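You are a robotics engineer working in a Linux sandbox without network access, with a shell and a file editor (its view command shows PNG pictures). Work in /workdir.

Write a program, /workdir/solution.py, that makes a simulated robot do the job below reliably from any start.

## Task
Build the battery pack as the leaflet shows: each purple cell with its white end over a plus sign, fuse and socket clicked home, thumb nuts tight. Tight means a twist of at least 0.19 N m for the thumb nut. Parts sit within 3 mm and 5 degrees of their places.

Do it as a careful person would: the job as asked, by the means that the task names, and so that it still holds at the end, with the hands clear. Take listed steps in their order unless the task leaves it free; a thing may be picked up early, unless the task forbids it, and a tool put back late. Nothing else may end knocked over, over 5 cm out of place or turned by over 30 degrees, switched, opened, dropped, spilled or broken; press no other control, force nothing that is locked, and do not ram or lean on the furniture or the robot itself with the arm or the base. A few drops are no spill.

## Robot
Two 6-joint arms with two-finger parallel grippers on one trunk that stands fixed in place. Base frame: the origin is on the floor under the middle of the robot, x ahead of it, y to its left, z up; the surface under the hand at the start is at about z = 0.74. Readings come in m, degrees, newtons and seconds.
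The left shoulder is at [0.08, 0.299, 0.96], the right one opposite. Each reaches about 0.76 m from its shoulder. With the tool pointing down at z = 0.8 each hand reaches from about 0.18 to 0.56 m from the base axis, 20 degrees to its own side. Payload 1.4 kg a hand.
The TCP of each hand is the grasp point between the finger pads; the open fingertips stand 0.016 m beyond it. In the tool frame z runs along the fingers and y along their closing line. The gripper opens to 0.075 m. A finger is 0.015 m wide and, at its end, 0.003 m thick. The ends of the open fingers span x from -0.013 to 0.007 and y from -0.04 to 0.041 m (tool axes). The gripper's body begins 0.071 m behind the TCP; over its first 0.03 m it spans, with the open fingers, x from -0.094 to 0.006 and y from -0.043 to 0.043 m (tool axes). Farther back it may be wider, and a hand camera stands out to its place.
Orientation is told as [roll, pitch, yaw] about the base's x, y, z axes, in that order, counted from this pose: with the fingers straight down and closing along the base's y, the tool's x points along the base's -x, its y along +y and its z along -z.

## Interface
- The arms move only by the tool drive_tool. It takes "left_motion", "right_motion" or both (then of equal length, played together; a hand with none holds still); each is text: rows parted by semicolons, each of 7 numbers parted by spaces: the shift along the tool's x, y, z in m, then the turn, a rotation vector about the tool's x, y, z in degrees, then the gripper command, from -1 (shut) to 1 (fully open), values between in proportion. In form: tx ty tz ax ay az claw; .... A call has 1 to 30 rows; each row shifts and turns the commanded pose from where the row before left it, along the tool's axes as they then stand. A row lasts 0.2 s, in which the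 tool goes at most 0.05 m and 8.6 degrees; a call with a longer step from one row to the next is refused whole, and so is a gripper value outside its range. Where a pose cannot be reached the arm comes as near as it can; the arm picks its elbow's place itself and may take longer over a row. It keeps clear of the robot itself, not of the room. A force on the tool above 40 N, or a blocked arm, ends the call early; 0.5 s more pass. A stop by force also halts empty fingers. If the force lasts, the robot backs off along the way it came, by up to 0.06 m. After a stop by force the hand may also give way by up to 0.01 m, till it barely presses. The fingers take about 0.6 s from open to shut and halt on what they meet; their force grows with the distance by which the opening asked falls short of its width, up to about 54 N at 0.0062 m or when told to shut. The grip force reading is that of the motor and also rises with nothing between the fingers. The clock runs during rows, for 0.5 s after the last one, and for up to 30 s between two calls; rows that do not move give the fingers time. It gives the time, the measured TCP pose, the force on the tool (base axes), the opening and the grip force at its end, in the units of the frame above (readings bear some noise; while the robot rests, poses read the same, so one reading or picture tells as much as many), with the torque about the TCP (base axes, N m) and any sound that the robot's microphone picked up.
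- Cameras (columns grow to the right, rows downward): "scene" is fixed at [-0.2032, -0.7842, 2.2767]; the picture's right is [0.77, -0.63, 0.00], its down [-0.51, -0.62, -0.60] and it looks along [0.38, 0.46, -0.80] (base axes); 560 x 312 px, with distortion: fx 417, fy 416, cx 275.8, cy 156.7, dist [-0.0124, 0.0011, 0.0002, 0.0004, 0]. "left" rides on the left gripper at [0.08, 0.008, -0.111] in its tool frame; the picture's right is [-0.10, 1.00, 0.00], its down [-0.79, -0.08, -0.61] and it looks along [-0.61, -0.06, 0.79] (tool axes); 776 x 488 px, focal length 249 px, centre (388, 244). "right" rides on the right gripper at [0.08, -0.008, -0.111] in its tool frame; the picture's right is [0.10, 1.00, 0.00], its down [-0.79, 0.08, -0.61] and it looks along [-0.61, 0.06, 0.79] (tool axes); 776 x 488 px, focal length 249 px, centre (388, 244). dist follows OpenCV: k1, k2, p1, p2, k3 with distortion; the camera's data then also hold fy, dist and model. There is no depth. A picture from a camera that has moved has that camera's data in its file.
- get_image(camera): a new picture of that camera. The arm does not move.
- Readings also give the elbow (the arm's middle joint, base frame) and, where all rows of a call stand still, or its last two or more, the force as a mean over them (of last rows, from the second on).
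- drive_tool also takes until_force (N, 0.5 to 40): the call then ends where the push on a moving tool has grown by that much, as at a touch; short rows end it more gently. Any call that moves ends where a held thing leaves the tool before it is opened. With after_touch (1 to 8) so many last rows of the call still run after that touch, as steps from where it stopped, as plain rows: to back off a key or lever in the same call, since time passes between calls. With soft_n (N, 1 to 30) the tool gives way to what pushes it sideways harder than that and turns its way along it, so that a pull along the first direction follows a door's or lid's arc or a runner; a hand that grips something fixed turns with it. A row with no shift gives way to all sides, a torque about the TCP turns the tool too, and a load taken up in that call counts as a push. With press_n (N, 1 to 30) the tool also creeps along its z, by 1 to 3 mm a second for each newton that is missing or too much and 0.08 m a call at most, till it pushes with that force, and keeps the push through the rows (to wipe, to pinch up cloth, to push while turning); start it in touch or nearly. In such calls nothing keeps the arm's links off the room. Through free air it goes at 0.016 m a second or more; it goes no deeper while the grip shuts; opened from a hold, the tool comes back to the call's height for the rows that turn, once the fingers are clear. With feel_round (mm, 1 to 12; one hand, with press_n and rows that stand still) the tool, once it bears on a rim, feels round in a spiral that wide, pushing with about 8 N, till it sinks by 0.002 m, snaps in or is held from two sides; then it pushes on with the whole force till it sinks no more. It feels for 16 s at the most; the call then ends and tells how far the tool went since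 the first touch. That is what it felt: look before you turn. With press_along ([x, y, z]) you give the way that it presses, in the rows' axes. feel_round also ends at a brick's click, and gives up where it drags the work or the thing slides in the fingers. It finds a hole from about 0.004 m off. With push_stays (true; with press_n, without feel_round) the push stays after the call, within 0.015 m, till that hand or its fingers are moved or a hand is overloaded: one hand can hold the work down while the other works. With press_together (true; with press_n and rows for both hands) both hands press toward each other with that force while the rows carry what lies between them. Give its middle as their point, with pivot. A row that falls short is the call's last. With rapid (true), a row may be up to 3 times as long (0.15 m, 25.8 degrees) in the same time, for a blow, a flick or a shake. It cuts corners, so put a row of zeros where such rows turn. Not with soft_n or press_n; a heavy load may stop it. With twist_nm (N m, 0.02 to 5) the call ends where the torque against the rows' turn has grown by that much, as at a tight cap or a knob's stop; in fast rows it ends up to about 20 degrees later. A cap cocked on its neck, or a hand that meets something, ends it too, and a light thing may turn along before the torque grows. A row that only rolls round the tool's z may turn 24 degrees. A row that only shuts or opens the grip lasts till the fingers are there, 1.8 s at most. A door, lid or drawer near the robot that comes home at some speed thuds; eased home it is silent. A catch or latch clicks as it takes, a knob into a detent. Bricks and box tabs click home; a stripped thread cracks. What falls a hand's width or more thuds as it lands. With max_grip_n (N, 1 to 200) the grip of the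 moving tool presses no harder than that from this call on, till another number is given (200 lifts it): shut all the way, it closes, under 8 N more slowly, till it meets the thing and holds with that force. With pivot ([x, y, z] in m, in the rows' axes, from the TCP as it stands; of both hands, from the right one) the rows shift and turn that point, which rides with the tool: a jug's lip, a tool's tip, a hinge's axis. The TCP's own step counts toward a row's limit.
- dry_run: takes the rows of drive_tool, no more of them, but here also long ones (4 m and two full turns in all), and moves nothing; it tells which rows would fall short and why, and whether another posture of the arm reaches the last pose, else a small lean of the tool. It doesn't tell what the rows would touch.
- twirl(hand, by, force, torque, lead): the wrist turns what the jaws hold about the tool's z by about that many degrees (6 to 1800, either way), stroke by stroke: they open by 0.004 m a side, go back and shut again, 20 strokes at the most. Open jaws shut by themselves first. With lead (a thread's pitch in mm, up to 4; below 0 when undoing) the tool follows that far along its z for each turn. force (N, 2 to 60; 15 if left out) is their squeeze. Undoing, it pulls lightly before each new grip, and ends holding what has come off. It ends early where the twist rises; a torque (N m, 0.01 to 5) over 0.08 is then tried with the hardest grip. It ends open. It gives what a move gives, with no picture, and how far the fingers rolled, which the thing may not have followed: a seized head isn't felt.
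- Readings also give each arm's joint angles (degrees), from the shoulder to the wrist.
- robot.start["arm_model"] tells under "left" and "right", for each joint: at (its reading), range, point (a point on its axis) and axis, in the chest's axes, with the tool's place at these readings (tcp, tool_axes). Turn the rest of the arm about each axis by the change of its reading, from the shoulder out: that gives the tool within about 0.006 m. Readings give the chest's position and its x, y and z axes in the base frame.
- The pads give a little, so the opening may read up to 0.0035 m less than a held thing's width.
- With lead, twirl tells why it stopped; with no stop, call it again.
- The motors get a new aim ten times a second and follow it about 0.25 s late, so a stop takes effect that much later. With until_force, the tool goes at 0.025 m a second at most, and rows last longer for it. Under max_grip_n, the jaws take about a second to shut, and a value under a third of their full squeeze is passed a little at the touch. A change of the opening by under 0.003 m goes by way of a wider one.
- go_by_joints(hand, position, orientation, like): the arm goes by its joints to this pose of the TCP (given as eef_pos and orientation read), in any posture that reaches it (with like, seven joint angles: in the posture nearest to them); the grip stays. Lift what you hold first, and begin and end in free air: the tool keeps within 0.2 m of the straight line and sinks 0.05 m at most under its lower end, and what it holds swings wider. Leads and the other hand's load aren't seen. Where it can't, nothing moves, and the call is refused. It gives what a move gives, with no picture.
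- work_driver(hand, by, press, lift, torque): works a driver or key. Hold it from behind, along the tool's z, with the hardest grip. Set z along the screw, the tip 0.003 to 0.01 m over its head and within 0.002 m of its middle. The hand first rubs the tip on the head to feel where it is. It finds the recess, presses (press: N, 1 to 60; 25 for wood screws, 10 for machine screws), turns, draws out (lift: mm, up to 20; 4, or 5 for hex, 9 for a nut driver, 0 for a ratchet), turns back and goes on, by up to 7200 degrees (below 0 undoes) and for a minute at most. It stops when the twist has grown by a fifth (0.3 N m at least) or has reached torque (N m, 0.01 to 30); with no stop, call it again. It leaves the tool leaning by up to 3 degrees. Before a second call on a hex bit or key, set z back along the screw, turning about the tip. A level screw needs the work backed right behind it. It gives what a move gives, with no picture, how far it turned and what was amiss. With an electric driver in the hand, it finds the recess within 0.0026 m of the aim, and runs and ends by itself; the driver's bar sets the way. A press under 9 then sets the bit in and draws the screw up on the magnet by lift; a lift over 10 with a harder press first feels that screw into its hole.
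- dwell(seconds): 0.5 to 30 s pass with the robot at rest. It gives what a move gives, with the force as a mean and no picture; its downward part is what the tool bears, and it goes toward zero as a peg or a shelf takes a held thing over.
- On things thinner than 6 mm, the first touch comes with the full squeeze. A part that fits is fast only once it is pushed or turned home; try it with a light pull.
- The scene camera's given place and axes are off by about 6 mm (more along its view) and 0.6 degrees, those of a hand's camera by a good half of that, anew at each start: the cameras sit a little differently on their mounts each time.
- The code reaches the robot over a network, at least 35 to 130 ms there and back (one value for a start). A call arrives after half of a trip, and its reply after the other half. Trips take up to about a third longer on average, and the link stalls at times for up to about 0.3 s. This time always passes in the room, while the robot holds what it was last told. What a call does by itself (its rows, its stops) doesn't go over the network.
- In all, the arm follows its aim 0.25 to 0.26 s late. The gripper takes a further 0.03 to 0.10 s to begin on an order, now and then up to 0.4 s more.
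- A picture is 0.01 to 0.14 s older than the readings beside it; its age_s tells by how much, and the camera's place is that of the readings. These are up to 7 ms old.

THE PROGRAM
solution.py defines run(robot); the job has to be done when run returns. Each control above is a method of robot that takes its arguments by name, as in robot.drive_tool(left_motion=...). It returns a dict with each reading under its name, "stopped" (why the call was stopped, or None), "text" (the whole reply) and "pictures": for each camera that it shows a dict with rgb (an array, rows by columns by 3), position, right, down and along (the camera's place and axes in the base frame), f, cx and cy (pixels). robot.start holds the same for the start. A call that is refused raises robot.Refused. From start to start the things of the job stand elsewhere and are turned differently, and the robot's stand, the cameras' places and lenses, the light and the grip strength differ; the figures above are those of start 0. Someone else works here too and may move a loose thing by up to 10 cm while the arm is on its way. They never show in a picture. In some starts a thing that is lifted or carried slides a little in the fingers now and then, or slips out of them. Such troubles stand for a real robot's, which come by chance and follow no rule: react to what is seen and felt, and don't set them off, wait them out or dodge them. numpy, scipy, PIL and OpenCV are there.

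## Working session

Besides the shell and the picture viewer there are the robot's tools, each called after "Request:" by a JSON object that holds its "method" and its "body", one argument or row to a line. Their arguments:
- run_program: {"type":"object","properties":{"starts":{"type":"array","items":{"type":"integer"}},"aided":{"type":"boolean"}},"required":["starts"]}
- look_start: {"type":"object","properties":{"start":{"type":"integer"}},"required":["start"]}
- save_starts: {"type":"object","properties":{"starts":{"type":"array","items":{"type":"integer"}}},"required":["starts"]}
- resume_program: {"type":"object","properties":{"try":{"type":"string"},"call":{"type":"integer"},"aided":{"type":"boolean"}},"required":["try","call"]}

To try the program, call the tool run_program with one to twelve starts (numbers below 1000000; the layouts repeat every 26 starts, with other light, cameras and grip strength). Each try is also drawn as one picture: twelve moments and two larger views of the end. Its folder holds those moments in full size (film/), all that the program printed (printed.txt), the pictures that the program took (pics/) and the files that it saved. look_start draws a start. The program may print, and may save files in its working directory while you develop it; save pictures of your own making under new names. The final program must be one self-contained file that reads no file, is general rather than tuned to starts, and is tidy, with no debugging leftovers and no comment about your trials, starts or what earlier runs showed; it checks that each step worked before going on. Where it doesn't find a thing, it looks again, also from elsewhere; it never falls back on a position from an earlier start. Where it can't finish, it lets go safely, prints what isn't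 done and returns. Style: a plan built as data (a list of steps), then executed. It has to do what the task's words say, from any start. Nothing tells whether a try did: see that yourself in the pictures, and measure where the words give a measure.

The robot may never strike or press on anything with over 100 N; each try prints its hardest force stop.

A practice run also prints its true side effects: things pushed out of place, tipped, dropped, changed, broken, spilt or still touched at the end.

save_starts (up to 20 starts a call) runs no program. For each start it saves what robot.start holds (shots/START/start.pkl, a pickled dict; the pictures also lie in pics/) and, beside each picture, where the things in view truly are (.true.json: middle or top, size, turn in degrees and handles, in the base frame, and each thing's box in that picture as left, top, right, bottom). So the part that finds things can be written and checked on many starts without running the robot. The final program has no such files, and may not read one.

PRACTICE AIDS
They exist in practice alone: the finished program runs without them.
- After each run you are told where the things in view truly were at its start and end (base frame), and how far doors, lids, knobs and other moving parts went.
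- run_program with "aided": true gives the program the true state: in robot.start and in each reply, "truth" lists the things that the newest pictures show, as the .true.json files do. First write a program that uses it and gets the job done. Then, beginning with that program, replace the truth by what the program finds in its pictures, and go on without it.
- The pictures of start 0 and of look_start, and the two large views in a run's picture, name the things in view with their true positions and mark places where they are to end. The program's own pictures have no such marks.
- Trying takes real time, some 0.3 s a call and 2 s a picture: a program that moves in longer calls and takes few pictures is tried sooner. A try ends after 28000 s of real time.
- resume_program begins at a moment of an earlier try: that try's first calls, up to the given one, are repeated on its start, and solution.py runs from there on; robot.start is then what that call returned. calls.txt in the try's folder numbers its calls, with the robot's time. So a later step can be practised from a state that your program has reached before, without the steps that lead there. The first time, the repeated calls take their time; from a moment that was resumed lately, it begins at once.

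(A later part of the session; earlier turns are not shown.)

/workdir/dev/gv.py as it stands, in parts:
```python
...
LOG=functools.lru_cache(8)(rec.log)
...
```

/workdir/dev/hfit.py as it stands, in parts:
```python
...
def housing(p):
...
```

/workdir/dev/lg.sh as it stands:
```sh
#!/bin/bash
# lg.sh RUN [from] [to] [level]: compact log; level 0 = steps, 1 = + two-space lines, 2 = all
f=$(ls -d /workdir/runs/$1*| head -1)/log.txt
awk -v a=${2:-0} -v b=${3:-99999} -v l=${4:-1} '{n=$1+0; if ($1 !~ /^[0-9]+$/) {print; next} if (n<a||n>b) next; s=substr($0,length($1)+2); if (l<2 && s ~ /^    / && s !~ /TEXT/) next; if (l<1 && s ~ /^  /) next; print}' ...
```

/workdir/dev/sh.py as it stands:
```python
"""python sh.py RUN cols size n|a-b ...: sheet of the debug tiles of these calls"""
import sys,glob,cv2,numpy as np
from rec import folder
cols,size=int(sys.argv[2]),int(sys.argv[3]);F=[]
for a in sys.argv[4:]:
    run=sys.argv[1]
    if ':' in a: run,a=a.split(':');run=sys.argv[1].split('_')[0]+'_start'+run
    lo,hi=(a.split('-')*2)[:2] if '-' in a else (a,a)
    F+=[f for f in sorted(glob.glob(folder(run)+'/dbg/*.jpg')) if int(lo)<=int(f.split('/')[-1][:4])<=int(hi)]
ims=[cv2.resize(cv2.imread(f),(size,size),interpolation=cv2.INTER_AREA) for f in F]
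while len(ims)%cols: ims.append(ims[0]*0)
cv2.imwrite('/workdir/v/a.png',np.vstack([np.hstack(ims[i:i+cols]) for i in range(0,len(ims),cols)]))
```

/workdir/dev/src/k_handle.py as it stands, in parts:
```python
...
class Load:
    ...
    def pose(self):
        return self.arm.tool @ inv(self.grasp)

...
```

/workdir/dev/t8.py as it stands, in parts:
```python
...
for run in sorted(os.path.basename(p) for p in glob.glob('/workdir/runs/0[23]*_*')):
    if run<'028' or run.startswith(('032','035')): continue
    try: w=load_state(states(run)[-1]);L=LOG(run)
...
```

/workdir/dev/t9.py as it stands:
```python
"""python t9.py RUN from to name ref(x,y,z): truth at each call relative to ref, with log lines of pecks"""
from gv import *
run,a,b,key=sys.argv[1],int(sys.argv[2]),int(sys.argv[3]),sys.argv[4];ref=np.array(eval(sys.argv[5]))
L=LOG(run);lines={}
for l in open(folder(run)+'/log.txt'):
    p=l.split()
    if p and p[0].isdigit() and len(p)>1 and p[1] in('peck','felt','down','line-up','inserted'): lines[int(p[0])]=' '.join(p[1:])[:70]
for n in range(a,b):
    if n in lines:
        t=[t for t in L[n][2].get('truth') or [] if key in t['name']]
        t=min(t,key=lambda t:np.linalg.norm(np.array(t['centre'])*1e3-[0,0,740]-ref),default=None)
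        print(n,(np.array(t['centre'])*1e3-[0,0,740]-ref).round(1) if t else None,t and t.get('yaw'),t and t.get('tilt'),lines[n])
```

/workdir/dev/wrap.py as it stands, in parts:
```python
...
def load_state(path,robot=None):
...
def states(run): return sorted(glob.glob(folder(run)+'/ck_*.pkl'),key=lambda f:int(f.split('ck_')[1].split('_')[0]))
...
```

```bash
cd /workdir/dev; sed -n 60,206p src/e_parts.py; python t8.py fuse 2>&1 | sed -E 's/ +/ /g; s/\. / /g' | grep -v "^037" | head -70
```

```text
# ---------------------------------------------------------------- the parts
# Each has its origin in its middle, and its axes as they are when it sits in the housing.

UPRIGHT = np.eye(4)
HALF_TURNS = (UPRIGHT, turn(Z, 180))
# Where fingers can take a thing: their closing axis, the width held, and how far the tips pass one of the points.
Hold = collections.namedtuple("Hold", "axis width depth points cost", defaults=[0.0])


class Kind:
    """A kind of thing.

    rests: the ways it can lie on the bench that look different; like_rests: the others. twins: the turns that leave it
    the same. likenesses: the turns that leave it looking much the same. unseen: solids that pictures don't show well."""

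    def __init__(self, name, solids, rests=(UPRIGHT,), like_rests=(), twins=(UPRIGHT,), likenesses=(UPRIGHT,),
                 holds=(), unseen=(), spin=None):
        self.name, self.shape, self.body = name, Shape(solids), Shape(solids + list(unseen))
        self.all_rests = np.array([shift(z=-apply(rest, self.body.corners)[:, 2].min()) @ rest for rest in rests + like_rests])
        self.rests = self.all_rests[:len(rests)]
        self.twins, self.likenesses, self.holds, self.spin = np.array(twins), likenesses, [Hold(*h) for h in holds], spin
        self.tint = PAINTS[solids[0].paint][1][0]
        self.size = np.ptp(self.body.corners, axis=0)

    def skin(self):
        """Points on the surface, with a fourth column for the room that they need."""
        points = np.vstack([self.body.corners, self.body.points[::2]])
        points = points[np.unique(np.round(points / 3), axis=0, return_index=True)[1]]
        return np.c_[points, np.zeros(len(points))]

    def patches(self):
        """Patches of the surface, all of one size, on which the paint tells something: middles, normals and paints."""
        patches, step = [], np.sqrt(np.prod(self.size) * (1 / self.size).sum()) / 30
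        middles = grid(*[np.arange(a + step / 3, b, step) for a, b in self.shape.bounds.T])
        for way in (X, Y, Z, -X, -Y, -Z):
            eye = -3000 * way
            rays = np.unique(middles * (way == 0), axis=0) - eye
            reach, solid, normal = self.shape.cast(eye, rays)
            paints = paint_numbers(self.shape)[solid]
            patches.append(np.c_[eye + np.minimum(reach, 2)[:, None] * rays, normal, paints][(reach < 2) & (USUAL_TINTS[paints] != UNSEEN)])
        patches = np.random.default_rng(0).permutation(np.vstack(patches))[:130].astype(np.float32)
        return patches[:, :3], patches[:, 3:6], patches[:, 6].astype(int)

    def pattern(self, rest):
        """What the overhead maps show of it, and around it, when it lies that way."""
        corners = apply(rest, self.shape.corners)
        low, high = corners.min(0), corners.max(0)
        step = 2.0 if self.size.max() < 100 else 4.0
        spots = grid(*[np.arange(a - 12.3, b + 12, step) for a, b in zip(low[:2], high[:2])])
        eye = inv(rest) @ shift(z=2000)
        reach, solid, _ = self.shape.cast(eye[:3, 3], np.c_[spots, np.full(len(spots), -2000)] @ eye[:3, :3].T)
        on, paints = np.isfinite(reach), self.shape.paints[solid]

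        def entry(weight, tints, chosen, height):
            points = np.random.default_rng(0).permutation(spots[chosen])[:30]
            return weight, tints, 6 * round(height / 6 + 0.3), points

        entries = []
        for paint in dict.fromkeys(self.shape.paints):
            chosen = on & (paints == paint)
            if not entries and chosen.sum() < 4:
                entries.append(entry(1, (self.tint,), on, high[2] / 2))
            elif chosen.sum() >= 4 and PAINTS[paint][1][0] != UNSEEN:
                height = np.median(2000 * (1 - reach[chosen]))
                entries.append(entry(0.4 if entries else 1, PAINTS[paint][1][:1], chosen, height))
        apart = cKDTree(spots[on]).query(spots)[0]
        around = (apart > 4) & (apart < 11)
        ground = tuple({BENCH, PALE, BLACK} - {self.tint})
        return entries + [entry(-0.5, (self.tint,), around, entries[0][2] - 2), entry(0.4, ground, around, 0)]


def plate(paint, tabs, strips):
    solids = [box((-2.6, 2.6), (-89.6, 89.6), (-16, 16), paint)]
    solids += [box((-2.7, 2.7), (y - 4.2, y + 4.2), (0, 16.1), "steel", 3) for y in tabs]
    solids += [box((-2.75, 2.75), strip, (-13, 0.5), "steel") for strip in strips]
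    return Kind(paint + " plate", solids, rests=(UPRIGHT, turn(Y, 90)), twins=HALF_TURNS,
                holds=[(X, 5.2, 5, grid(0, np.arange(-78, 79, 26), 11.5)),
                       (Z, 32, 1.5, grid((-0.5, 0.5), np.arange(-60, 61, 30), 0))])


BLUE_PLATE = plate("blue", (-44.4, 44.4), ((-86, -2.8), (2.8, 86)))
RED_PLATE = plate("red", (-66.7, 0, 66.7), ((-86.2, -47.3), (-41.7, 41.7), (47.3, 86.2)))
PLATES = (BLUE_PLATE, RED_PLATE)
CELL = Kind(
    "cell",
    [rod(0, (0, 0), 9.12, (-32.6, 20), "purple"), rod(0, (0, 0), 9.12, (20, 32.6), "white"),
     rod(0, (0, 0), 6.6, (-32.6, -32.7), "slate")],
    rests=(UPRIGHT, turn(Y, -90), turn(Y, 90)), twins=turn(X, np.arange(-32, 33, 8)), likenesses=HALF_TURNS, spin=X,
    holds=[(Y, 18.4, 3.8, grid((0, -9, 9, -18, 18, -26, 26), 0, 0)), (X, 65.3, 4, grid(0, 0, 0), 1.5)])
BAR = Kind(
    "bar", [box((-10, 10), (-96.3, 96.3), (-6.9, 6.9), "slate")],
    rests=(UPRIGHT, turn(Y, 90)), twins=(*HALF_TURNS, turn(X, 180), turn(Y, 180)),
    holds=[(X, 20, 5, grid(0, np.arange(-72, 73, 24), (-1.5, 1.5))),
           (Z, 14, 4, grid((-3, 3), np.arange(-48, 49, 24), 0))])
FUSE = Kind(
    "fuse",
    [box((-12.9, 12.9), (-4.2, 4.2), (-3.7, 14.8), "orange", 2),
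     *(box((s * 3, s * 10.3), (-0.65, 0.65), (-14.8, -3.7), "steel", 2) for s in (1, -1))],
    rests=(turn(X, 90), turn(X, 180), turn(Y, 90)), twins=HALF_TURNS,
    likenesses=[shift(z=5.6) @ flip @ shift(z=-5.6) for flip in turn(Y, np.array([0, 90, 180, 270]))],
    holds=[(X, 26.2, 3.5, grid(0, (0, -1.5, 1.5), (5, 8))), (Y, 8.4, 4, grid(0, 0, (7, 10))),
           (Z, 30, 2, grid((-6.5, 6.5), 0, 0), 3.0)])
SOCKET = Kind(
    "socket",
    [box((-7.9, 7.9), (-11, 11), (-15.9, 15.9), "yellow", 2),
     hull([(*corner, z) for z in (15, 16) for corner in ((-6, 0), (4, 6), (4, -6))], "ink", ((3, 4), (4, 5), (5, 3)), 1),
     *(rod(0, (y, -6.8), 2.5, (-8, -8.1), "ink") for y in (-3.8, 3.8))],
    rests=(UPRIGHT, turn(Y, 90), turn(X, 90)), like_rests=(turn(Y, -90), turn(X, -90), turn(X, 180)),
    likenesses=(*HALF_TURNS, turn(X, 180), turn(Y, 180)),
    holds=[(Y, 22.2, 4, grid(0, 0, (0, 7, 11))), (X, 16, 4, grid(0, 0, (0, 7, 11))), (Z, 31.8, 4, grid(0, 0, 0))])
BOARD = Kind(
    "board",
    [box((-19, 19), (-32, 32), (-10, -8.4), "green", 3), box((-10.5, 9.5), (-12, 12), (-8.4, 9.8), "steel", 2),
     *(rod(2, (13, y), 2.7, (-8.4, -8.3), "hole", 1.5) for y in (-26, 26)),
     *(box(x, y, (-8.4, -7), "ink", 2) for x, y in (
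         ((-14, -4), (18, 28)), ((0, 4), (19, 25)), ((-14.7, -9), (-24, -18)), ((-5.7, 0), (-24, -18))))],
    likenesses=HALF_TURNS, holds=[(Y, 24, 4.5, grid(-0.5, 0, (1, 4))), (X, 20, 4.5, grid(-0.5, 0, (1, 4)))])
LID = Kind(
    "lid",
    [box((-7.1, 7.1), (-49.3, 49.3), (-2.2, 18.3), "ink", 3),
     *(box((-7, 7), (s * 49.3, s * 49.4), (-2.2, 16.8), "slate", 2) for s in (1, -1)),
     *(rod(2, stud, 7.1, (-6.5, -3), "white", 1.5) for stud in STUDS),
     *(rod(2, stud, 3.6, (-3, -2.9), "hole", 1.5) for stud in STUDS)],
    unseen=[box((-43.5, 43.5), (-157, 157), (-6.5, -3.2), "hole", 12),
            *(box((s * 40.5, s * 43.5), (-129, 129), (-18.5, -6.5), "hole", 12) for s in (1, -1))],
    twins=HALF_TURNS, holds=[(X, 16.5, 5, grid(0, (0, -18, 18, -36, 36), 8))])
NUT = Kind(
    "nut",
    [rod(2, (0, 0), 12.4, (-2.2, 7.5), "brass", 2), rod(2, (0, 0), 6.5, (-7.5, -2.2), "brass", 2),
     rod(2, (0, 0), 3.1, (7.5, 7.6), "bore", 2), rod(2, (0, 0), 3.1, (-7.6, -7.5), "bore", 2)],
    rests=(UPRIGHT, turn(X, 180), turn(X, 90)), twins=turn(Z, np.arange(0, 360, 10)), spin=Z,
    likenesses=(UPRIGHT, turn(X, 180)),
    holds=[(Y, 25.5, 5, grid(0, 0, (3, 5))), (Y, 24, 5, grid((-4.5, 4.5), 0, (3, 6)))])
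MAT = Kind(
    "mat",
    [box((-71, 71), (-99, 99), (0, 6), "ink", 6), box((23, 54), (-16.5, -5.5), (6, 19.5), "slate", 3),
     *(box((15, 60), (y - 3, y + 3), (6, 12.5), "slate", 3) for y in (42, 78))], likenesses=HALF_TURNS)
TRAY = Kind(
    "tray",
    [box((-81, 81), (-87.5, 87.5), (0, 4), "ink", 6),
     *(box((-78, 78), (y - 2.2, y + 2.2), (4, 7), "slate", 8) for y in (-72, -54, -30, -12, 12, 30, 54, 72))],
    likenesses=(UPRIGHT, turn(Z, 90)))
RACK = Kind("rack", [box((-22.5, 22.5), (-70, 70), (-21, -16), "base", 8),
                     *(box((s * 3.2, s * 6.5), (-65, 65), (-16, -7.5), "base", 8) for s in (1, -1))])
CASE = Kind("housing", HOUSING.solids)
030_start3 end [ 446 -107 27 90 2.] yawH 0.4
 155 0 [-2 7 5 1 -1.] [ 0 13 -2 0 4.] 18s 4 gap 0.0247
 182 1 [-1 0 5 0 1.] [-1 0 0 0 1.] 3s 4 gap 0.0081
030_start5 end [396 -57 27 90 0.] yawH 0.5
 157 1 [0 1 6 0 4.] [0 0 0 1 2.] 4s 4 gap 0.0247
030_start6 end [446 -6 27 90 0.] yawH 0.3
 204 0 [1 5 5 0 1.] [ 3 8 -2 3 7.] 18s 4 gap 0.0247
 301 1 [ 0 -1 8 -1 1.] [ 0 -1 0 0 1.] 4s 4 gap 0.0248
030_start7 end [ 446 -207 27 90 0.] yawH -1.0
 152 1 [ 0 0 6 -1 1.] [ 0 0 0 -1 6.] 3s 4 gap 0.0249
030_start8 end [ 446 -257 27 90 0.] yawH -0.4
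 160 1 [1 0 6 0 1.] [ 1 0 0 -1 4.] 4s 4 gap 0.0244
030_start9 end [ 496 -157 27 90 0.] yawH -1.7
 188 1 [ 0 1 6 -1 1.] [ 0 0 0 -1 5.] 6s 4 gap 0.0246
031_start0 end [546 -57 27 90 0.] yawH -0.1
 1162 1 [ 1 1 6 -1 0.] [ 1 -1 0 0 6.] 3s 4 gap 0.0247
031_start1 end [ 546 -107 27 90 0.] yawH -1.1
 761 0 [ 0 5 11 1 1.] [ 1 9 -2 2 9.] 18s 4 gap 0.0244
 776 1 [ 1 -1 9 1 1.] [ 1 -1 0 0 7.] 4s 4 gap 0.0244
031_start10 end [ 496 -157 27 90 1.] yawH -1.4
 829 1 [0 0 5 0 2.] [1 0 0 0 2.] 3s 4 gap 0.0248
031_start2 end [547 -57 27 90 0.] yawH -0.3
 565 1 [-3 1 11 2 1.] [0 0 0 1 5.] 4s 4 gap 0.025
033_start13 end [ 395.7 -256.6 27 -90 0 ] yawH -1.2
 582 0 [-1.7 0.6 10 -1 1 ] [-1.7 0.6 10 -2 1 ] 17s 4 gap 0.0077
 598 0 [-2.7 0.6 10 -1 0 ] [-2.7 0.6 10 -2 2 ] 17s 4 gap 0.0077
 613 0 [ 3.3 0.6 10 0 0 ] [ 3.3 0.6 10 0 1 ] 17s 4 gap 0.0077
 666 0 [ 1.3 0.6 12 1 2 ] [ 0.3 0.6 10 1 1 ] 18s 4 gap 0.0248
 698 0 [-1.7 -3.4 14 -1 3 ] [-4.7 -2.4 16 -5 11 ] 14s 4 gap 0.0246
 710 0 [ 1.3 3.6 13 0 2 ] [ 7.3 -1.4 12 -5 2 ] 17s 4 gap 0.0246
 721 0 [ 1.3 -0.4 15 -1 3 ] [ 7.3 -3.4 15 -6 4 ] 18s 4 gap 0.0246
 759 0 [-1.7 -2.4 13 0 3 ] [-3.7 -3.4 14 1 3 ] 18s 4 gap 0.0246
033_start14 end [ 546 -207 27 90 1.] yawH -1.1
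 658 1 [-1 1 6 0 2.] [ 0 0 0 -1 4.] 4s 4 gap 0.0248
033_start16 end [ 546 -106 27 90 0.] yawH 0.7
 876 1 [0 0 6 0 1.] [ 0 -1 0 0 7.] 4s 4 gap 0.025
033_start17 end [497 -57 27 -90 0.] yawH 1.1
 839 1 [-1 0 5 0 0.] [-1 0 0 0 1.] 3s 4 gap 0.0078
033_start18 end [ 547 -157 27 -90 2.] yawH -0.9
 477 1 [0 0 6 0 0.] [ 0 0 0 -1 2.] 3s 4 gap 0.0077
034_start20 end [ 396 -107 27 90 0.] yawH 0.6
 782 1 [ 0 1 8 -2 0.] [0 0 0 0 4.] 3s 4 gap 0.0251
 145 0 [ 91 -23 29 10 -89.] [ 91 -23 22 11 -89.] 17s 4 gap 0.0247
 160 0 [ 91 -23 27 10 -89.] [ 89 -18 21 10 -86.] 17s 6 gap 0.0247
 170 0 [ 88 -23 25 10 -89.] [ 86 -22 25 9 -87.] 17s 8 gap 0.0247
 206 0 [ 97 -23 24 9 -89.] [ 97 -21 22 8 -89.] 17s 9 gap 0.0247
 261 0 [ 90 -28 32 10 -89.] [ 91 -28 29 8 -88.] 17s 9 gap 0.0245
 305 0 [ 97 -28 33 10 -90.] [ 91 -19 30 11 -88.] 17s 9 gap 0.0245
 341 0 [ 98 -23 34 11 -89.] [ 94 -19 30 11 -88.] 17s 9 gap 0.0245
 374 0 [ 96 -28 33 11 -90.] [ 99 -28 33 11 -87.] 17s 9 gap 0.0245
 401 0 [ 92 -26 34 10 -89.] [ 92 -28 31 11 -87.] 17s 9 gap 0.0247
 421 0 [ 91 -28 32 10 -87.] [ 92 -28 32 11 -85.] 17s 9 gap 0.0247
 457 0 [ 98 -25 34 11 -86.] [101 -27 33 11 -85.] 17s 9 gap 0.0247
 491 0 [ 96 -30 34 10 -87.] [ 97 -21 32 10 -88.] 18s 9 gap 0.0247
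 518 0 [ 91 -26 34 10 -89.] [ 91 -29 31 12 -88.] 17s 9 gap 0.0248
 559 0 [ 96 -23 34 10 -89.] [ 99 -26 34 11 -87.] 17s 9 gap 0.0248
 597 0 [ 98 -21 34 11 -89.] [ 97 -20 34 11 -88.] 17s 9 gap 0.0248
 631 0 [ 96 -27 35 11 -88.] [ 96 -29 36 12 -87.] 17s 9 gap 0.0248
 664 0 [ 91 -28 33 10 -89.] [ 91 -29 30 9 -88.] 17s 9 gap 0.0248
 697 0 [ 96 -27 33 11 -88.] [ 98 -21 32 12 -88.] 17s 9 gap 0.0248
 733 0 [ 98 -25 34 10 -88.] [ 92 -20 31 11 -89.] 17s 9 gap 0.0248
 767 0 [ 96 -29 34 11 -89.] [ 97 -27 33 13 -89.] 17s 9 gap 0.0248
 167 1 [0 0 8 0 1.] [ 1 -1 0 0 8.] 4s 4 gap 0.0247
 159 0 [ 79 142 32 25 -90.] [ 77 142 31 26 -89.] 18s 4 gap 0.0247
 198 0 [ 82 145 34 25 -88.] [ 82 144 36 26 -85.] 17s 6 gap 0.0247
 231 0 [ 79 143 34 25 -89.] [ 79 141 39 28 -86.] 17s 8 gap 0.0247
 267 0 [ 83 148 36 25 -89.] [ 76 145 48 28 -80.] 14s 9 gap 0.0247
 297 0 [ 79 145 34 25 -88.] [ 79 143 31 27 -88.] 17s 9 gap 0.0247
 331 0 [ 80 145 36 25 -87.] [ 79 140 44 30 -81.] 17s 9 gap 0.0247
 370 0 [ 83 141 35 25 -88.] [ 73 138 34 29 -89.] 17s 9 gap 0.0247
```

```bash
cd /workdir/dev; W=150 ./lg.sh 037_start7 80 560 2 | grep -v "peck\|settle\|housing 0\|ways" | cut -c1-150 | head -130
```

```text
87 H [468.8 -131 2 ] 0.39 [(18, 1.17, 0.77), (17, 1.05, 0.75)]
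87 found 24 hou0.00 mat0.71 lid0.70 bar0.66 cel0.89 nut0.88 fus0.88 cel0.84 cel0.84 nut0.84 nut0.82 cel0.82 cel0.81 cel0.80 nut0.76 cel0.76 cel0.71 re
87 marks [[0.7799999713897705, 0.949999988079071, 0.0, 0.009999999776482582, 0.9300000071525574, 0.9300000071525574, 0.0, 0.0], [0.03999999910593033, 
87 plus [1 1 -1 -1 1 1 -1 -1]
87 BIAS fuse [0 2 0]
87 BIAS socket [0.5 2.4 0 ]
87 BIAS board [-0.7 2.4 0 ]
87 BIAS thumb nut 1 [-2.4 -0.7 0 ]
87 BIAS thumb nut 2 [-2.2 -1.1 0 ]
87 BIAS thumb nut 3 [-1.3 -2.1 0 ]
87 BIAS thumb nut 4 [2.4 0.8 0 ]
87 ===== fuse t 202 cpu 51
94 match fuse 0.88 -> [0.75] [0.2 -0.3 -0.5 0 0 0.7]
94 plan first 1.06 last 0.37 direct 24.83
94 relay 15.62 then right 4.50 usable 136
94 move fuse [477 -485 10] right w 26.20 open 40.20 skew 0 cost 0.13 joints [-30 56 57 64 0 53] [575 -435 4]
97 hover 0.89 0.83 117 [-0.5 -1.7 0.7 0 0 0 ]
100 down [-0.2 0.7 -0.5 0.2 0 0 ] [-3.4 2.4 1 ]
101 gap 24.90 of 26.20
105 held [0.63, 0.63, 0.61] 1 91 [-2.7 0.1 3.4 0 -0.1 -0.1] [-0.7 0 0.2 0 0 -0.1] gap 24.90
108 plan first 0.49 last 0.37 direct 10.49
108 move fuse [575 -435 4] right w 26.20 open 40.20 skew 0 cost 4.21 joints [-29 72 35 73 -51 -94] direct
111 hover 0.84 0.89 65 [2 1.9 -0.1 0 0 -0.5]
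114 down [0.5 0.1 0 -0.1 -0.1 0 ] [0.3 -2.3 2.9]
115 gap 24.80 of 26.20
118 TEXT None | ['heard: thud']
119 DROPPED fuse at [397 -282 156] housing [469 -131 2]
119 TROUBLE the right arm was stopped on its way: PRACTICE DROP
132 match fuse 0.00 -> [0.56, 0.32, 0.57, 0.7] [-35.5 -98.3 -0.6 -161.7 -77 0 ]
138 match fuse 0.70 -> [0.79] [0.7 1.7 0.4 0 0 0.8]
138 plan first 1.24 last 0.37 direct 12.91
138 move fuse [362 -378 4] right w 26.20 open 40.20 skew 0 cost 6.63 joints [-1 23 152 -43 27 25] direct
141 hover 0.82 0.75 65 [-0.1 -0.5 0.1 0 0 0.5]
144 down [0 -0.1 0.2 0.2 0.3 0.2] [-0.5 0.8 2.2]
145 gap 24.50 of 26.20
149 held [0.69, 0.68, 0.72] 0 45 [0.6 0.1 -0.5 0 -0.4 -0.1] [0.4 0 0 0 -0.2 0 ] gap 24.50
149 line-up 2.96 4.03 release [0 0 6 0 0 0] 34.20
152 held [0.74, 0.72, 0.69] 0 44 [0.3 0 -0.4 0.1 -0.2 -0.1] [0 0 0 0 0 -0] gap 24.50
152 line-up 0.49 0.75 release [0 0 6 0 0 0] 34.20
155 down 6.66 [0.3 -0.4 -0.7 -0.1 0 -0.1] [-0.7 0 0.4]
156 down 3.33 [-0.8 -1.2 0.6 -0.4 0.2 0 ] [-0.9 0.3 1.5]
157 down 0.00 [-0.2 -1.9 2.3 -0.7 0.2 0.1] [-1.5 -0.8 4 ]
158 TEXT None | ['the right tool went since the first touch: [0.0007, -0.0005, -0.0021]']
158 felt 0 [0.2 4 23.3]
159 held [0.77, 0.77, 0.77] 0 45 [0.4 0 -0.7 0 -0.2 -0.1] [0 0 -0.1 0 0 0 ] gap 24.50
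159 inserted 5.59 6.00 [0.8 -1.7 -0.8 0 1.7 0.6]
164 held [0.76, 0.76, 0.76] 1 45 [0.4 0 -0.8 0 -0.2 -0.1] [0 0 0 0 0 0] gap 24.50
164 line-up 2.35 10.00 release [0 0 6 0 0 0] 34.20
169 held [0.74, 0.75, 0.74] 0 45 [0.4 0 -0.7 0 0 -0.1] [0 0 0 0 0.1 0 ] gap 24.50
169 line-up 2.05 9.58 release [0 0 6 0 0 0] 34.20
172 held [0.74, 0.75, 0.74] 1 44 [0.6 0 -0.9 0.1 -0.1 -0.1] [0 0 0 0 0 -0] gap 24.50
172 line-up 2.35 9.38 release [0 0 6 0 0 0] 34.20
177 held [0.71, 0.69, 0.71] 0 43 [0.3 0 -0.3 0.1 -0.2 -0.1] [0.1 0 0.1 0 0 0 ] gap 24.50
177 line-up 3.87 19.48 release [0 0 6 0 0 0] 34.20
181 TROUBLE the fuse can't be lined up
185 held [0.54, 0.56, 0.56] 1 43 [-0.4 0 -0.2 0.1 0.4 -0.1] [-0.5 0 -0.1 0 0.3 0 ] gap 24.50
188 plan first 1.69 last 0.37 direct 14.08
188 move fuse [362 -378 4] right w 26.20 open 40.20 skew 0 cost 7.80 joints [-1 23 152 -43 27 25] direct
191 hover 0.86 0.78 65 [1.3 -1.4 0.1 0 0 0.2]
194 down [0.5 1.2 0 0.2 0.2 0.4] [-0.5 0.3 2.3]
195 gap 24.70 of 26.20
199 held [0.74, 0.74, 0.7] 0 45 [2 0.1 -1 0 -0.3 -0.1] [1.3 0.1 0.2 0 -0.2 0 ] gap 24.70
199 line-up 3.18 6.34 release [0 0 6 0 0 0] 34.20
202 held [0.66, 0.64, 0.68] 0 45 [0.9 0 -1.4 0 -0.1 -0.1] [0.1 0 0 0 0.1 0 ] gap 24.70
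202 line-up 0.37 1.56 release [0 0 6 0 0 0] 34.20
205 down 6.66 [-0.2 0.2 -0.7 0 0.2 -0.2] [-2.8 -2 0.1]
206 down 3.33 [-0.8 -0.8 0 -0.2 0.2 0 ] [-0.1 -0.5 1.2]
207 down 0.00 [0.5 -0.6 0 -0.3 -0.1 0 ] [-2 -2.4 -0.1]
208 TEXT None | ['the right tool went since the first touch: [0.0022, -0.0033, -0.0047]']
208 felt 0 [-2.3 11.7 15.9]
209 held [0.76, 0.74, 0.77] 0 45 [0.7 0.1 -1.6 0.1 -1 -0.1] [-0.2 0 -0.2 0 -0.6 0 ] gap 24.70
209 inserted 6.09 6.00 [0.7 -2.7 -0.5 1.7 2 -1 ]
214 held [0.73, 0.76, 0.76] 1 45 [1.1 0.1 -2 0 -0.6 0 ] [0 0 -0.1 0 -0.2 0 ] gap 24.70
214 line-up 2.98 10.55 release [0 0 6 0 0 0] 28.80
219 held [0.72, 0.75, 0.74] 1 45 [1 0 -1.6 0.1 -0.4 -0.1] [0 0 0.1 0 0.1 0 ] gap 24.70
219 line-up 3.18 9.65 release [0 0 6 0 0 0] 28.80
224 held [0.62, 0.62, 0.65] 0 45 [0.6 0 -1.1 0.1 -0.9 -0.1] [0 0 0.1 0.1 -0.2 0 ] gap 24.70
224 line-up 5.11 22.49 release [0 0 6 0 0 0] 28.80
227 held [0.69, 0.69, 0.7] 1 45 [0.9 0.1 -1.3 0.1 0 -0.1] [0.1 0 0 0 0.5 0 ] gap 24.70
227 line-up 2.36 0.66 release [0 0 6 0 0 0] 28.80
233 TEXT None | ['the right tool went since the first touch: [-0.0007, -0.0025, -0.0041]']
233 felt 0 [4.6 -1.6 11.3]
234 held [0.76, 0.76, 0.77] 0 45 [1.2 0 -1.8 0 0 0 ] [0 0 0 0 0.1 0 ] gap 24.70
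234 inserted 5.62 6.00 [0.6 -1.9 -0.6 0.5 0.9 0 ]
239 held [0.74, 0.74, 0.74] 1 46 [0.6 0 -0.9 0.1 0 -0.1] [0 0 0.2 0 0.1 0 ] gap 24.70
239 line-up 2.68 2.34 release [0 0 6 0 0 0] 34.20
242 held [0.71, 0.71, 0.71] 0 45 [0.8 0 -1.3 0 -0.1 -0.1] [0 0 0 0 0 0] gap 24.70
242 line-up 0.76 0.98 release [0 0 6 0 0 0] 34.20
246 TEXT None | ['the right tool went since the first touch: [0.0004, -0.0008, -0.0022]']
246 felt 0 [-1 -8.2 6.2]
247 held [0.78, 0.78, 0.78] 0 45 [1 0 -1.8 0 -0.3 0 ] [-0.1 0 -0.2 0 -0.2 0 ] gap 24.70
247 inserted 4.60 6.00 [0.4 -2.5 -1.6 2.1 0.3 0.1]
252 held [0.75, 0.75, 0.75] 0 45 [1.2 0.1 -1.8 0 -0.2 0 ] [0 0 0 0 0 0] gap 24.70
252 line-up 2.61 10.86 release [0 0 6 0 0 0] 28.80
255 held [0.73, 0.71, 0.73] 0 45 [1.3 0 -2 0 -0.1 0 ] [0 0 0 0 0 0] gap 24.70
255 line-up 2.42 10.64 release [0 0 6 0 0 0] 28.80
258 held [0.74, 0.72, 0.74] 0 45 [1.2 0 -1.9 0 -0.1 0 ] [0 0 0 0 0 0] gap 24.70
258 line-up 2.78 10.43 release [0 0 6 0 0 0] 34.20
263 held [0.67, 0.65, 0.66] 0 45 [0.9 0 -0.3 0.1 0.9 -0.2] [0.3 0 0.4 0.1 0.5 -0.1] gap 24.70
263 line-up 10.68 18.85 release [0 0 6 0 0 0] 34.20
267 TROUBLE the fuse can't be lined up
271 held [0.69, 0.68, 0.75] 0 46 [-1 0 2.1 0 1.2 -0.1] [-0.2 -0.1 0.4 0 0.3 -0.1] gap 24.70
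281 match fuse 0.79 -> [0.44, 0.86] [16.3 -0.6 -9.7 -14.3 86.6 1.7]
281 plan first 5.43 last 0.37 direct inf
281 relay 20.17 then right 4.34 usable 88
281 move fuse [251 -356 4] right w 30.00 open 35.00 skew 0 cost 1.84 joints [13 13 146 21 15 -85] [340 -345 4]
285 hover 0.87 0.90 101 [-0.8 1.8 -0.5 0 0 0.1]
288 down [0.3 -0.2 -0.1 -0.1 0.2 0.1] [-0.4 -0.2 0.6]
289 gap 28.90 of 30.00
293 held [0.76, 0.76, 0.76] 1 90 [-1.6 0.1 1.2 0 -0.2 0 ] [-0.8 0 -0.2 0 0 0 ] gap 28.90
296 plan first 1.64 last 0.37 direct 13.14
296 move fuse [340 -345 4] right w 26.20 open 40.20 skew 0 cost 6.87 joints [-36 23 135 12 -50 -81] direct
299 hover 0.86 0.92 65 [1.5 0.7 -0.1 0 0 0 ]
302 down [-0.6 0.6 0 0 0.3 -0.1] [-0.1 0.6 1.9]
303 gap 24.70 of 26.20
307 held [0.73, 0.73, 0.75] 0 43 [0.4 0.1 -0.7 0 1.1 0 ] [-0.1 0 -0.1 0 0.5 0 ] gap 24.70
307 line-up 3.99 7.76 release [0 0 6 0 0 -0] 34.20
310 held [0.65, 0.65, 0.72] 0 44 [0.5 0.1 -1.1 0.1 -0.1 -0.2] [-0.2 0 -0.2 0 -0.4 0 ] gap 24.70
310 line-up 0.33 1.06 release [0 0 6 0 0 -0] 34.20
313 down 6.65 [-0.5 -0.1 0.3 0.1 0.2 0.1] [-0.7 0.4 1.3]
314 down 3.33 [-0.4 -0.2 0.1 0.2 0.2 0.1] [-0.7 0 0.5]
315 down 0.00 [0.9 -1 0.7 -0.6 -0.1 0.2] [-3 -1.5 2.3]
316 TEXT None | ['the right tool went since the first touch: [0.0026, 0.0022, -0.0007]']
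316 felt 0 [-1.1 -5.2 7.5]
317 held [0.78, 0.78, 0.74] 0 43 [0.9 0.1 -1 0 0.8 0 ] [0.2 0 0.1 0 0.4 0 ] gap 24.70
317 inserted 5.39 6.00 [0.4 -1.5 -0.9 -0.4 1.2 -2.7]
322 held [0.73, 0.75, 0.75] 1 43 [1 0.1 -1.6 0 0 0 ] [0 0 -0.1 0 -0.2 0 ] gap 24.70
322 line-up 3.75 4.21 release [0 0 6 0 0 -0] 34.20
325 held [0.65, 0.64, 0.67] 0 45 [1.1 0.1 -1.7 0 0.1 0 ] [0 0.1 -0.2 0 -0.2 0 ] gap 24.70
325 line-up 2.52 3.88 release [0 0 6 0 0 -0] 34.20
```

```bash
cd /workdir/dev; W=170 ./lg.sh 037_start7 155 182 2; python t9.py 037_start7 149 182 fuse "(446,-207,27)"; python - <<'E'
from gv import *
L=LOG('037_start7')
for n in range(155,172):
    a=L[n][1];r=L[n][2]
    print(n,L[n][0],{k:(v if not isinstance(v,str) else len(v.split(';'))) for k,v in a.items()},r['right_eef_pos'],r['right_orientation'],r['right_wrist_force'],r.get('right_joint angles'))
E
```

```text
155 down 6.66 [0.3 -0.4 -0.7 -0.1 0 -0.1] [-0.7 0 0.4]
156 down 3.33 [-0.8 -1.2 0.6 -0.4 0.2 0 ] [-0.9 0.3 1.5]
157 down 0.00 [-0.2 -1.9 2.3 -0.7 0.2 0.1] [-1.5 -0.8 4 ]
158 TEXT None | ['the right tool went since the first touch: [0.0007, -0.0005, -0.0021]']
158 felt 0 [0.2 4 23.3]
159 housing 0.78 527 1 err [-1.2 -0.2 -5.7 0.9 0 -0.3]
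159 held [0.77, 0.77, 0.77] 0 45 [0.4 0 -0.7 0 -0.2 -0.1] [0 0 -0.1 0 0 0 ] gap 24.50
159 inserted 5.59 6.00 [0.8 -1.7 -0.8 0 1.7 0.6]
160 ways [0.5] 1
164 housing 0.67 467 1 err [-0.6 2.7 8.2 -0.9 0.8 0.2]
164 held [0.76, 0.76, 0.76] 1 45 [0.4 0 -0.8 0 -0.2 -0.1] [0 0 0 0 0 0] gap 24.50
164 line-up 2.35 10.00 release [0 0 6 0 0 0] 34.20
166 settle 1.11 0.41
168 settle 0.83 0.29
169 housing 0.66 472 1 err [-0.2 5 16.7 -2.5 1.6 0.2]
169 held [0.74, 0.75, 0.74] 0 45 [0.4 0 -0.7 0 0 -0.1] [0 0 0 0 0.1 0 ] gap 24.50
169 line-up 2.05 9.58 release [0 0 6 0 0 0] 34.20
171 settle 0.97 0.21
172 housing 0.67 477 1 err [0.9 8.5 25 -4.6 2.1 0.2]
172 held [0.74, 0.75, 0.74] 1 44 [0.6 0 -0.9 0.1 -0.1 -0.1] [0 0 0 0 0 -0] gap 24.50
172 line-up 2.35 9.38 release [0 0 6 0 0 0] 34.20
174 settle 0.44 3.72
176 settle 0.43 0.59
177 housing 0.66 515 1 err [1.1 3.6 6.7 -2.6 1.4 -0.3]
177 held [0.71, 0.69, 0.71] 0 43 [0.3 0 -0.3 0.1 -0.2 -0.1] [0.1 0 0.1 0 0 0 ] gap 24.50
177 line-up 3.87 19.48 release [0 0 6 0 0 0] 34.20
179 settle 2.46 3.25
181 settle 1.59 1.17
181 TROUBLE the fuse can't be lined up
149 [ 2.  3. 20.] -90.0 1 line-up 2.96 4.03 release [ 0. 0. 6. -0. 0. 0.] 34.20
152 [ 0.  2. 16.] -90.0 1 line-up 0.49 0.75 release [ 0. 0. 6. -0. 0. 0.] 34.20
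155 [ 0.  3. 12.] -90.0 1 down 6.66 [ 0.3 -0.4 -0.7 -0.1 -0. -0.1] [-0.7 0. 0.4]
156 [-1.  2. 10.] -90.0 1 down 3.33 [-0.8 -1.2 0.6 -0.4 0.2 0. ] [-0.9 0.3 1.5]
157 [-1.  1.  9.] -90.0 1 down 0.00 [-0.2 -1.9 2.3 -0.7 0.2 0.1] [-1.5 -0.8 4. ]
158 [0. 0. 5.] -89.0 2 felt 0 [ 0.2 4. 23.3]
159 [0. 0. 5.] -89.0 2 inserted 5.59 6.00 [ 0.8 -1.7 -0.8 0. 1.7 0.6]
164 [ 0.  1. 15.] -90.0 1 line-up 2.35 10.00 release [ 0. 0. 6. -0. 0. 0.] 34.20
169 [ 0.  2. 25.] -90.0 3 line-up 2.05 9.58 release [ 0. 0. 6. -0. 0. 0.] 34.20
172 [ 1.  3. 34.] -90.0 4 line-up 2.35 9.38 release [ 0. 0. 6. -0. 0. 0.] 34.20
177 [ 1.  7. 44.] -90.0 6 line-up 3.87 19.48 release [ 0. 0. 6. -0. 0. 0.] 34.20
155 drive_tool {'right_motion': 5, 'until_force': 22.0} [0.4401, -0.1867, 0.7947] [-1.3, 38.6, 90.1] [-0.7, 0.0, 0.4] [33.8, 63.1, 0.0, 67.4, 72.1, 122.1, -50.2]
156 drive_tool {'right_motion': 5, 'until_force': 22.0} [0.439, -0.1875, 0.7926] [-1.0, 38.9, 90.4] [-0.9, 0.3, 1.5] [33.8, 63.4, 0.0, 67.6, 72.0, 122.2, -50.2]
157 drive_tool {'right_motion': 5, 'until_force': 22.0} [0.4396, -0.1883, 0.791] [-1.0, 39.2, 90.5] [-1.5, -0.8, 4.0] [33.8, 63.8, 0.0, 67.4, 72.0, 122.6, -50.2]
158 drive_tool {'right_motion': 3, 'press_n': 25, 'press_along': [-0.6346690260471194, 0.01317235069852575, 0.772671803907115], 'feel_round': 4} [0.4412, -0.1891, 0.7833] [0.6, 37.8, 91.7] [0.2, 4.0, 23.3] [33.2, 64.3, 0.0, 67.4, 70.9, 121.2, -52.0]Traceback (most recent call last):
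  File "<stdin>", line 5, in <module>
KeyError: 'right_eef_pos'
```

```bash
cd /workdir/dev; W=150 ./lg.sh 037_start7 0 9999 0 | sed -n 12,50p | cut -c1-120; python - <<'E'
from gv import *
for r in ('037_start7',):
    s=states(r);w=load_state(s[-1]);print(w.housing.pose[:3,3]);w=load_state(s[0]);print(w.housing.pose[:3,3])
E
python sh.py 037_start7 3 500 2>/dev/null | head -3; ls /workdir/runs/037_start7/ | head -30
```

```text
87 ===== fuse t 202 cpu 51
119 DROPPED fuse at [397 -282 156] housing [469 -131 2]
119 TROUBLE the right arm was stopped on its way: PRACTICE DROP
181 TROUBLE the fuse can't be lined up
267 TROUBLE the fuse can't be lined up
367 TROUBLE the fuse does not go in
468 TROUBLE the fuse does not go in
599 TROUBLE the fuse does not go in
607 STUCK the fuse could not be put in
607 truth (([373., -338., 4]), -71.0, 90) seat [447.1 -203.1 27 ]
607 ===== socket t 1212 cpu 171
626 DROPPED socket at [583 -479 63] housing [469 -131 2]
626 TROUBLE the right arm was stopped on its way: PRACTICE DROP
781 TROUBLE the socket does not go in
792 TROUBLE the socket is not where it was
939 TROUBLE the socket does not go in
1073 TROUBLE the socket does not go in
1205 TROUBLE the socket does not go in
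1213 STUCK the socket could not be put in
1213 truth (([493., -332., 16]), 173.0, 0) seat [439.2 -232.2 25.5]
1213 ===== board t 2555 cpu 266
1230 DROPPED board at [558 -402 87] housing [469 -131 2]
1230 TROUBLE the right arm was stopped on its way: PRACTICE DROP
1262 TROUBLE the hand met something: stop r6r: touch
1284 TROUBLE the hand met something: stop r6r: touch
1305 TROUBLE the hand met something: stop r6r: touch
1330 TROUBLE the hand met something: stop r6r: touch
1467 TROUBLE the board does not go in
1476 STUCK the board could not be put in
1477 ===== end t 3069 cpu 311
1477 mem 440
[ 468.8 -131.     2. ]
[ 468.8 -131.     2. ]
calls.txt
ck_1213_board.pkl
ck_1477_end.pkl
ck_607_socket.pkl
ck_87_fuse.pkl
dbg
film
film.png
log.txt
meas.pkl
pics
printed.txt
rec.pkl
solution.py
```

View /workdir/runs/037_start7/film.png

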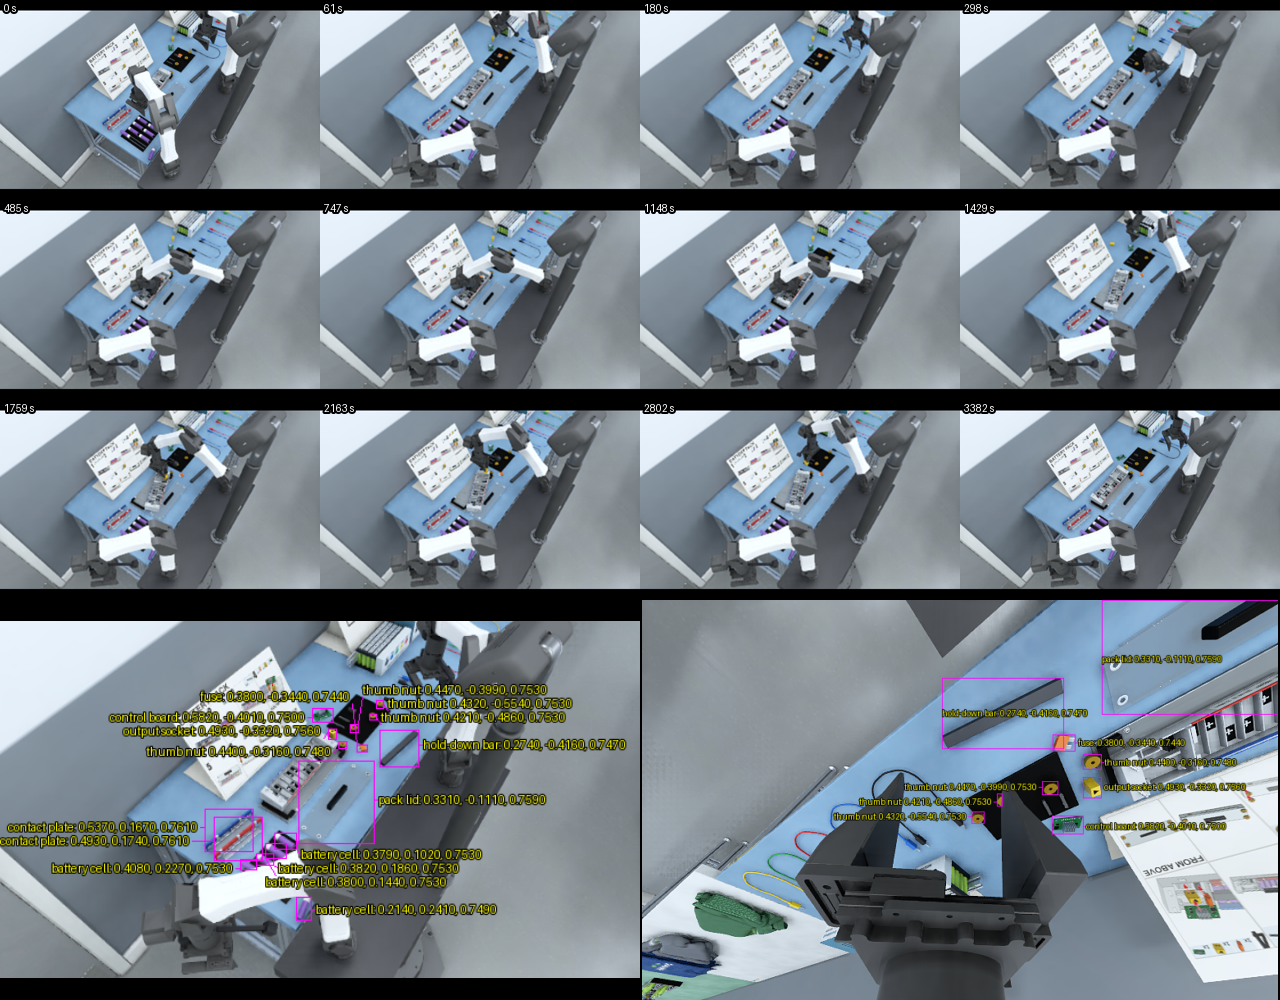

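```bash
cd /workdir/dev; sed -i "s/if run<'028' or run.startswith(('032','035')): continue/if run<(sys.argv[2] if len(sys.argv)>2 else '028') or run.startswith(('032','035','037_start7')): continue/" t8.py; for k in socket board; do python t8.py $k 2>&1 | sed -E 's/ +/ /g; s/\. / /g; s/ gap.*//; s/end \[[^]]*\] yawH [-0-9.]*//' | tr '\n' ' ' | sed 's/ 0[23][0-9]_start/\n&/g' | cut -c1-420; echo; echo; done
```

```text
030_start3   214 1 [0 0 4 0 0.] [-1 0 0 0 1.] 3s 4
 030_start5   186 1 [0 0 4 1 0.] [0 0 0 1 1.] 4s 4
 030_start6   372 0 [ 1 -1 1 0 -1.] [ 1 -1 1 0 -2.] 17s 4
 030_start7   252 1 [0 0 5 0 0.] [0 0 0 0 0.] 3s 4
 030_start8   222 0 [ 5 5 16 0 3.] [-2 6 16 1 4.] 6s 4  235 1 [1 0 5 0 1.] [2 0 0 0 1.] 2s 4
 030_start9   225 1 [0 0 4 0 0.] [0 0 0 0 1.] 3s 4
 031_start0   1200 1 [-1 0 6 -1 4.] [-1 0 1 -1 4.] 3s 4
 031_start1   831 1 [1 1 6 0 0.] [1 0 0 0 0.] 3s 4
 031_start10   863 1 [-3 0 22 0 0.] [1 1 0 0 3.] 4s 4
 031_start2   601 1 [-2 1 6 0 2.] [-1 1 0 0 2.] 3s 4
 033_start13   806 1 [-1 1 4 0 0.] [-1 0 0 0 0.] 3s 4
 033_start14   698 1 [0 0 4 1 0.] [0 0 0 1 0.] 3s 4
 033_start16   921 0 [ 3 -1 15 1 7.] [ 3 -2 15 0 8.] 17s 4  944 0 [ 3 0 15 0 7.] [ 4 0 15 -1 8.] 17s 4  965 0 [ 4 -5 16 1 6.] [ 5 -5 16 1 6.] 17s 4  1001 1 [ 0 -1 8 1 0.] [ 1 -1 0 1 0.] 4s 4
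 033_start17   921 0 [ 0 4 20 0 126.] [ -5 6 13 -2 117.] 4s 4  939 0 [ -1 0 18 0 126.] [ -6 1 12 -2 117.] 4s 4  956 0 [ 7 1 20 1 126.] [ 10 8 15 1 115.] 7s 4  1063 1 [-1 0 4 1 -1.] [-1 0 0 1 -1.] 4s 4
 033_start18   530 1 [ 0 0 11 1 0.] [0 0 0 1 0.] 4s 4
 034_start20   854 1 [1 0 4 0 0.] [1 0 0 0 0.] 3s 4
 037_start13   853 0 [-3 1 22 0 0.] [-4 1 22 0 3.] 17s 4  878 1 [ 0 -1 15 0 1.] [0 0 0 0 1.] 4s 6
 037_start16   254 1 [-1 1 13 0 0.] [-1 0 0 -1 2.] 4s 4
 037_start17   849 1 [-3 0 25 0 0.] [-8 1 10 1 2.] 6s 4
 037_start3   264 1 [0 0 4 0 0.] [0 0 0 0 1.] 4s 4
 037_start5   228 1 [-1 0 5 0 1.] [0 0 0 0 2.] 3s 4 


030_start3   312 0 [2 0 8 0 1.] [-1 1 0 0 0.] 9s 4
 030_start6   453 0 [1 1 4 0 6.] [ 1 0 3 -1 6.] 17s 4
 030_start7   281 0 [ 1 -2 8 -1 0.] [ 1 1 0 -1 0.] 6s 4
 030_start8   276 0 [ 1 -1 0 0 1.] [ 1 -1 1 0 3.] 17s 4
 030_start9   254 0 [-1 -1 1 0 1.] [ 0 -1 0 0 1.] 17s 4
 031_start0   1220 0 [4 0 8 0 1.] [2 0 0 0 1.] 8s 4
 031_start1   859 0 [0 0 0 0 0.] [1 0 0 0 2.] 18s 4
 031_start10   888 0 [ 2 -3 8 0 1.] [ 2 -1 1 0 2.] 4s 4
 031_start2   640 0 [-1 0 0 0 0.] [0 0 0 0 1.] 17s 4
 033_start13   842 0 [ 1 0 0 -1 2.] [ 2 0 1 -1 3.] 17s 4
 033_start14   724 0 [0 0 0 0 0.] [0 0 1 0 2.] 17s 4
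 033_start16   1031 0 [ 2 -1 9 -1 2.] [12 -2 11 1 4.] 11s 4  1072 0 [-1 0 1 -2 1.] [ 0 0 1 -1 2.] 17s 4
 033_start18   587 0 [-1 0 0 0 1.] [0 1 0 0 0.] 17s 4
 034_start20   919 0 [0 0 0 1 1.] [0 0 1 0 1.] 17s 4
 037_start13   943 0 [ 2 -1 8 0 1.] [ 2 -3 9 2 3.] 17s 4  959 0 [ 2 -1 4 0 2.] [1 0 0 0 1.] 18s 6
 037_start16   332 0 [ 4 0 13 1 1.] [19 -1 11 1 4.] 13s 4  376 0 [3 2 9 0 1.] [-7 1 12 4 4.] 18s 6  415 0 [ 6 3 11 0 1.] [1 0 8 2 2.] 17s 8  433 0 [ 2 -4 8 0 1.] [-1 1 7 3 1.] 17s 9  467 0 [ 7 2 10 0 0.] [ 7 5 10 0 0.] 17s 9  505 0 [ 3 -1 8 -1 1.] [-1 1 1 -1 2.] 15s 9
 037_start3   326 0 [ 2 -1 9 0 3.] [ 1 0 2 -1 4.] 17s 4
 037_start5   300 0 [2 2 9 0 2.] [-1 1 2 0 3.] 10s 4 
```

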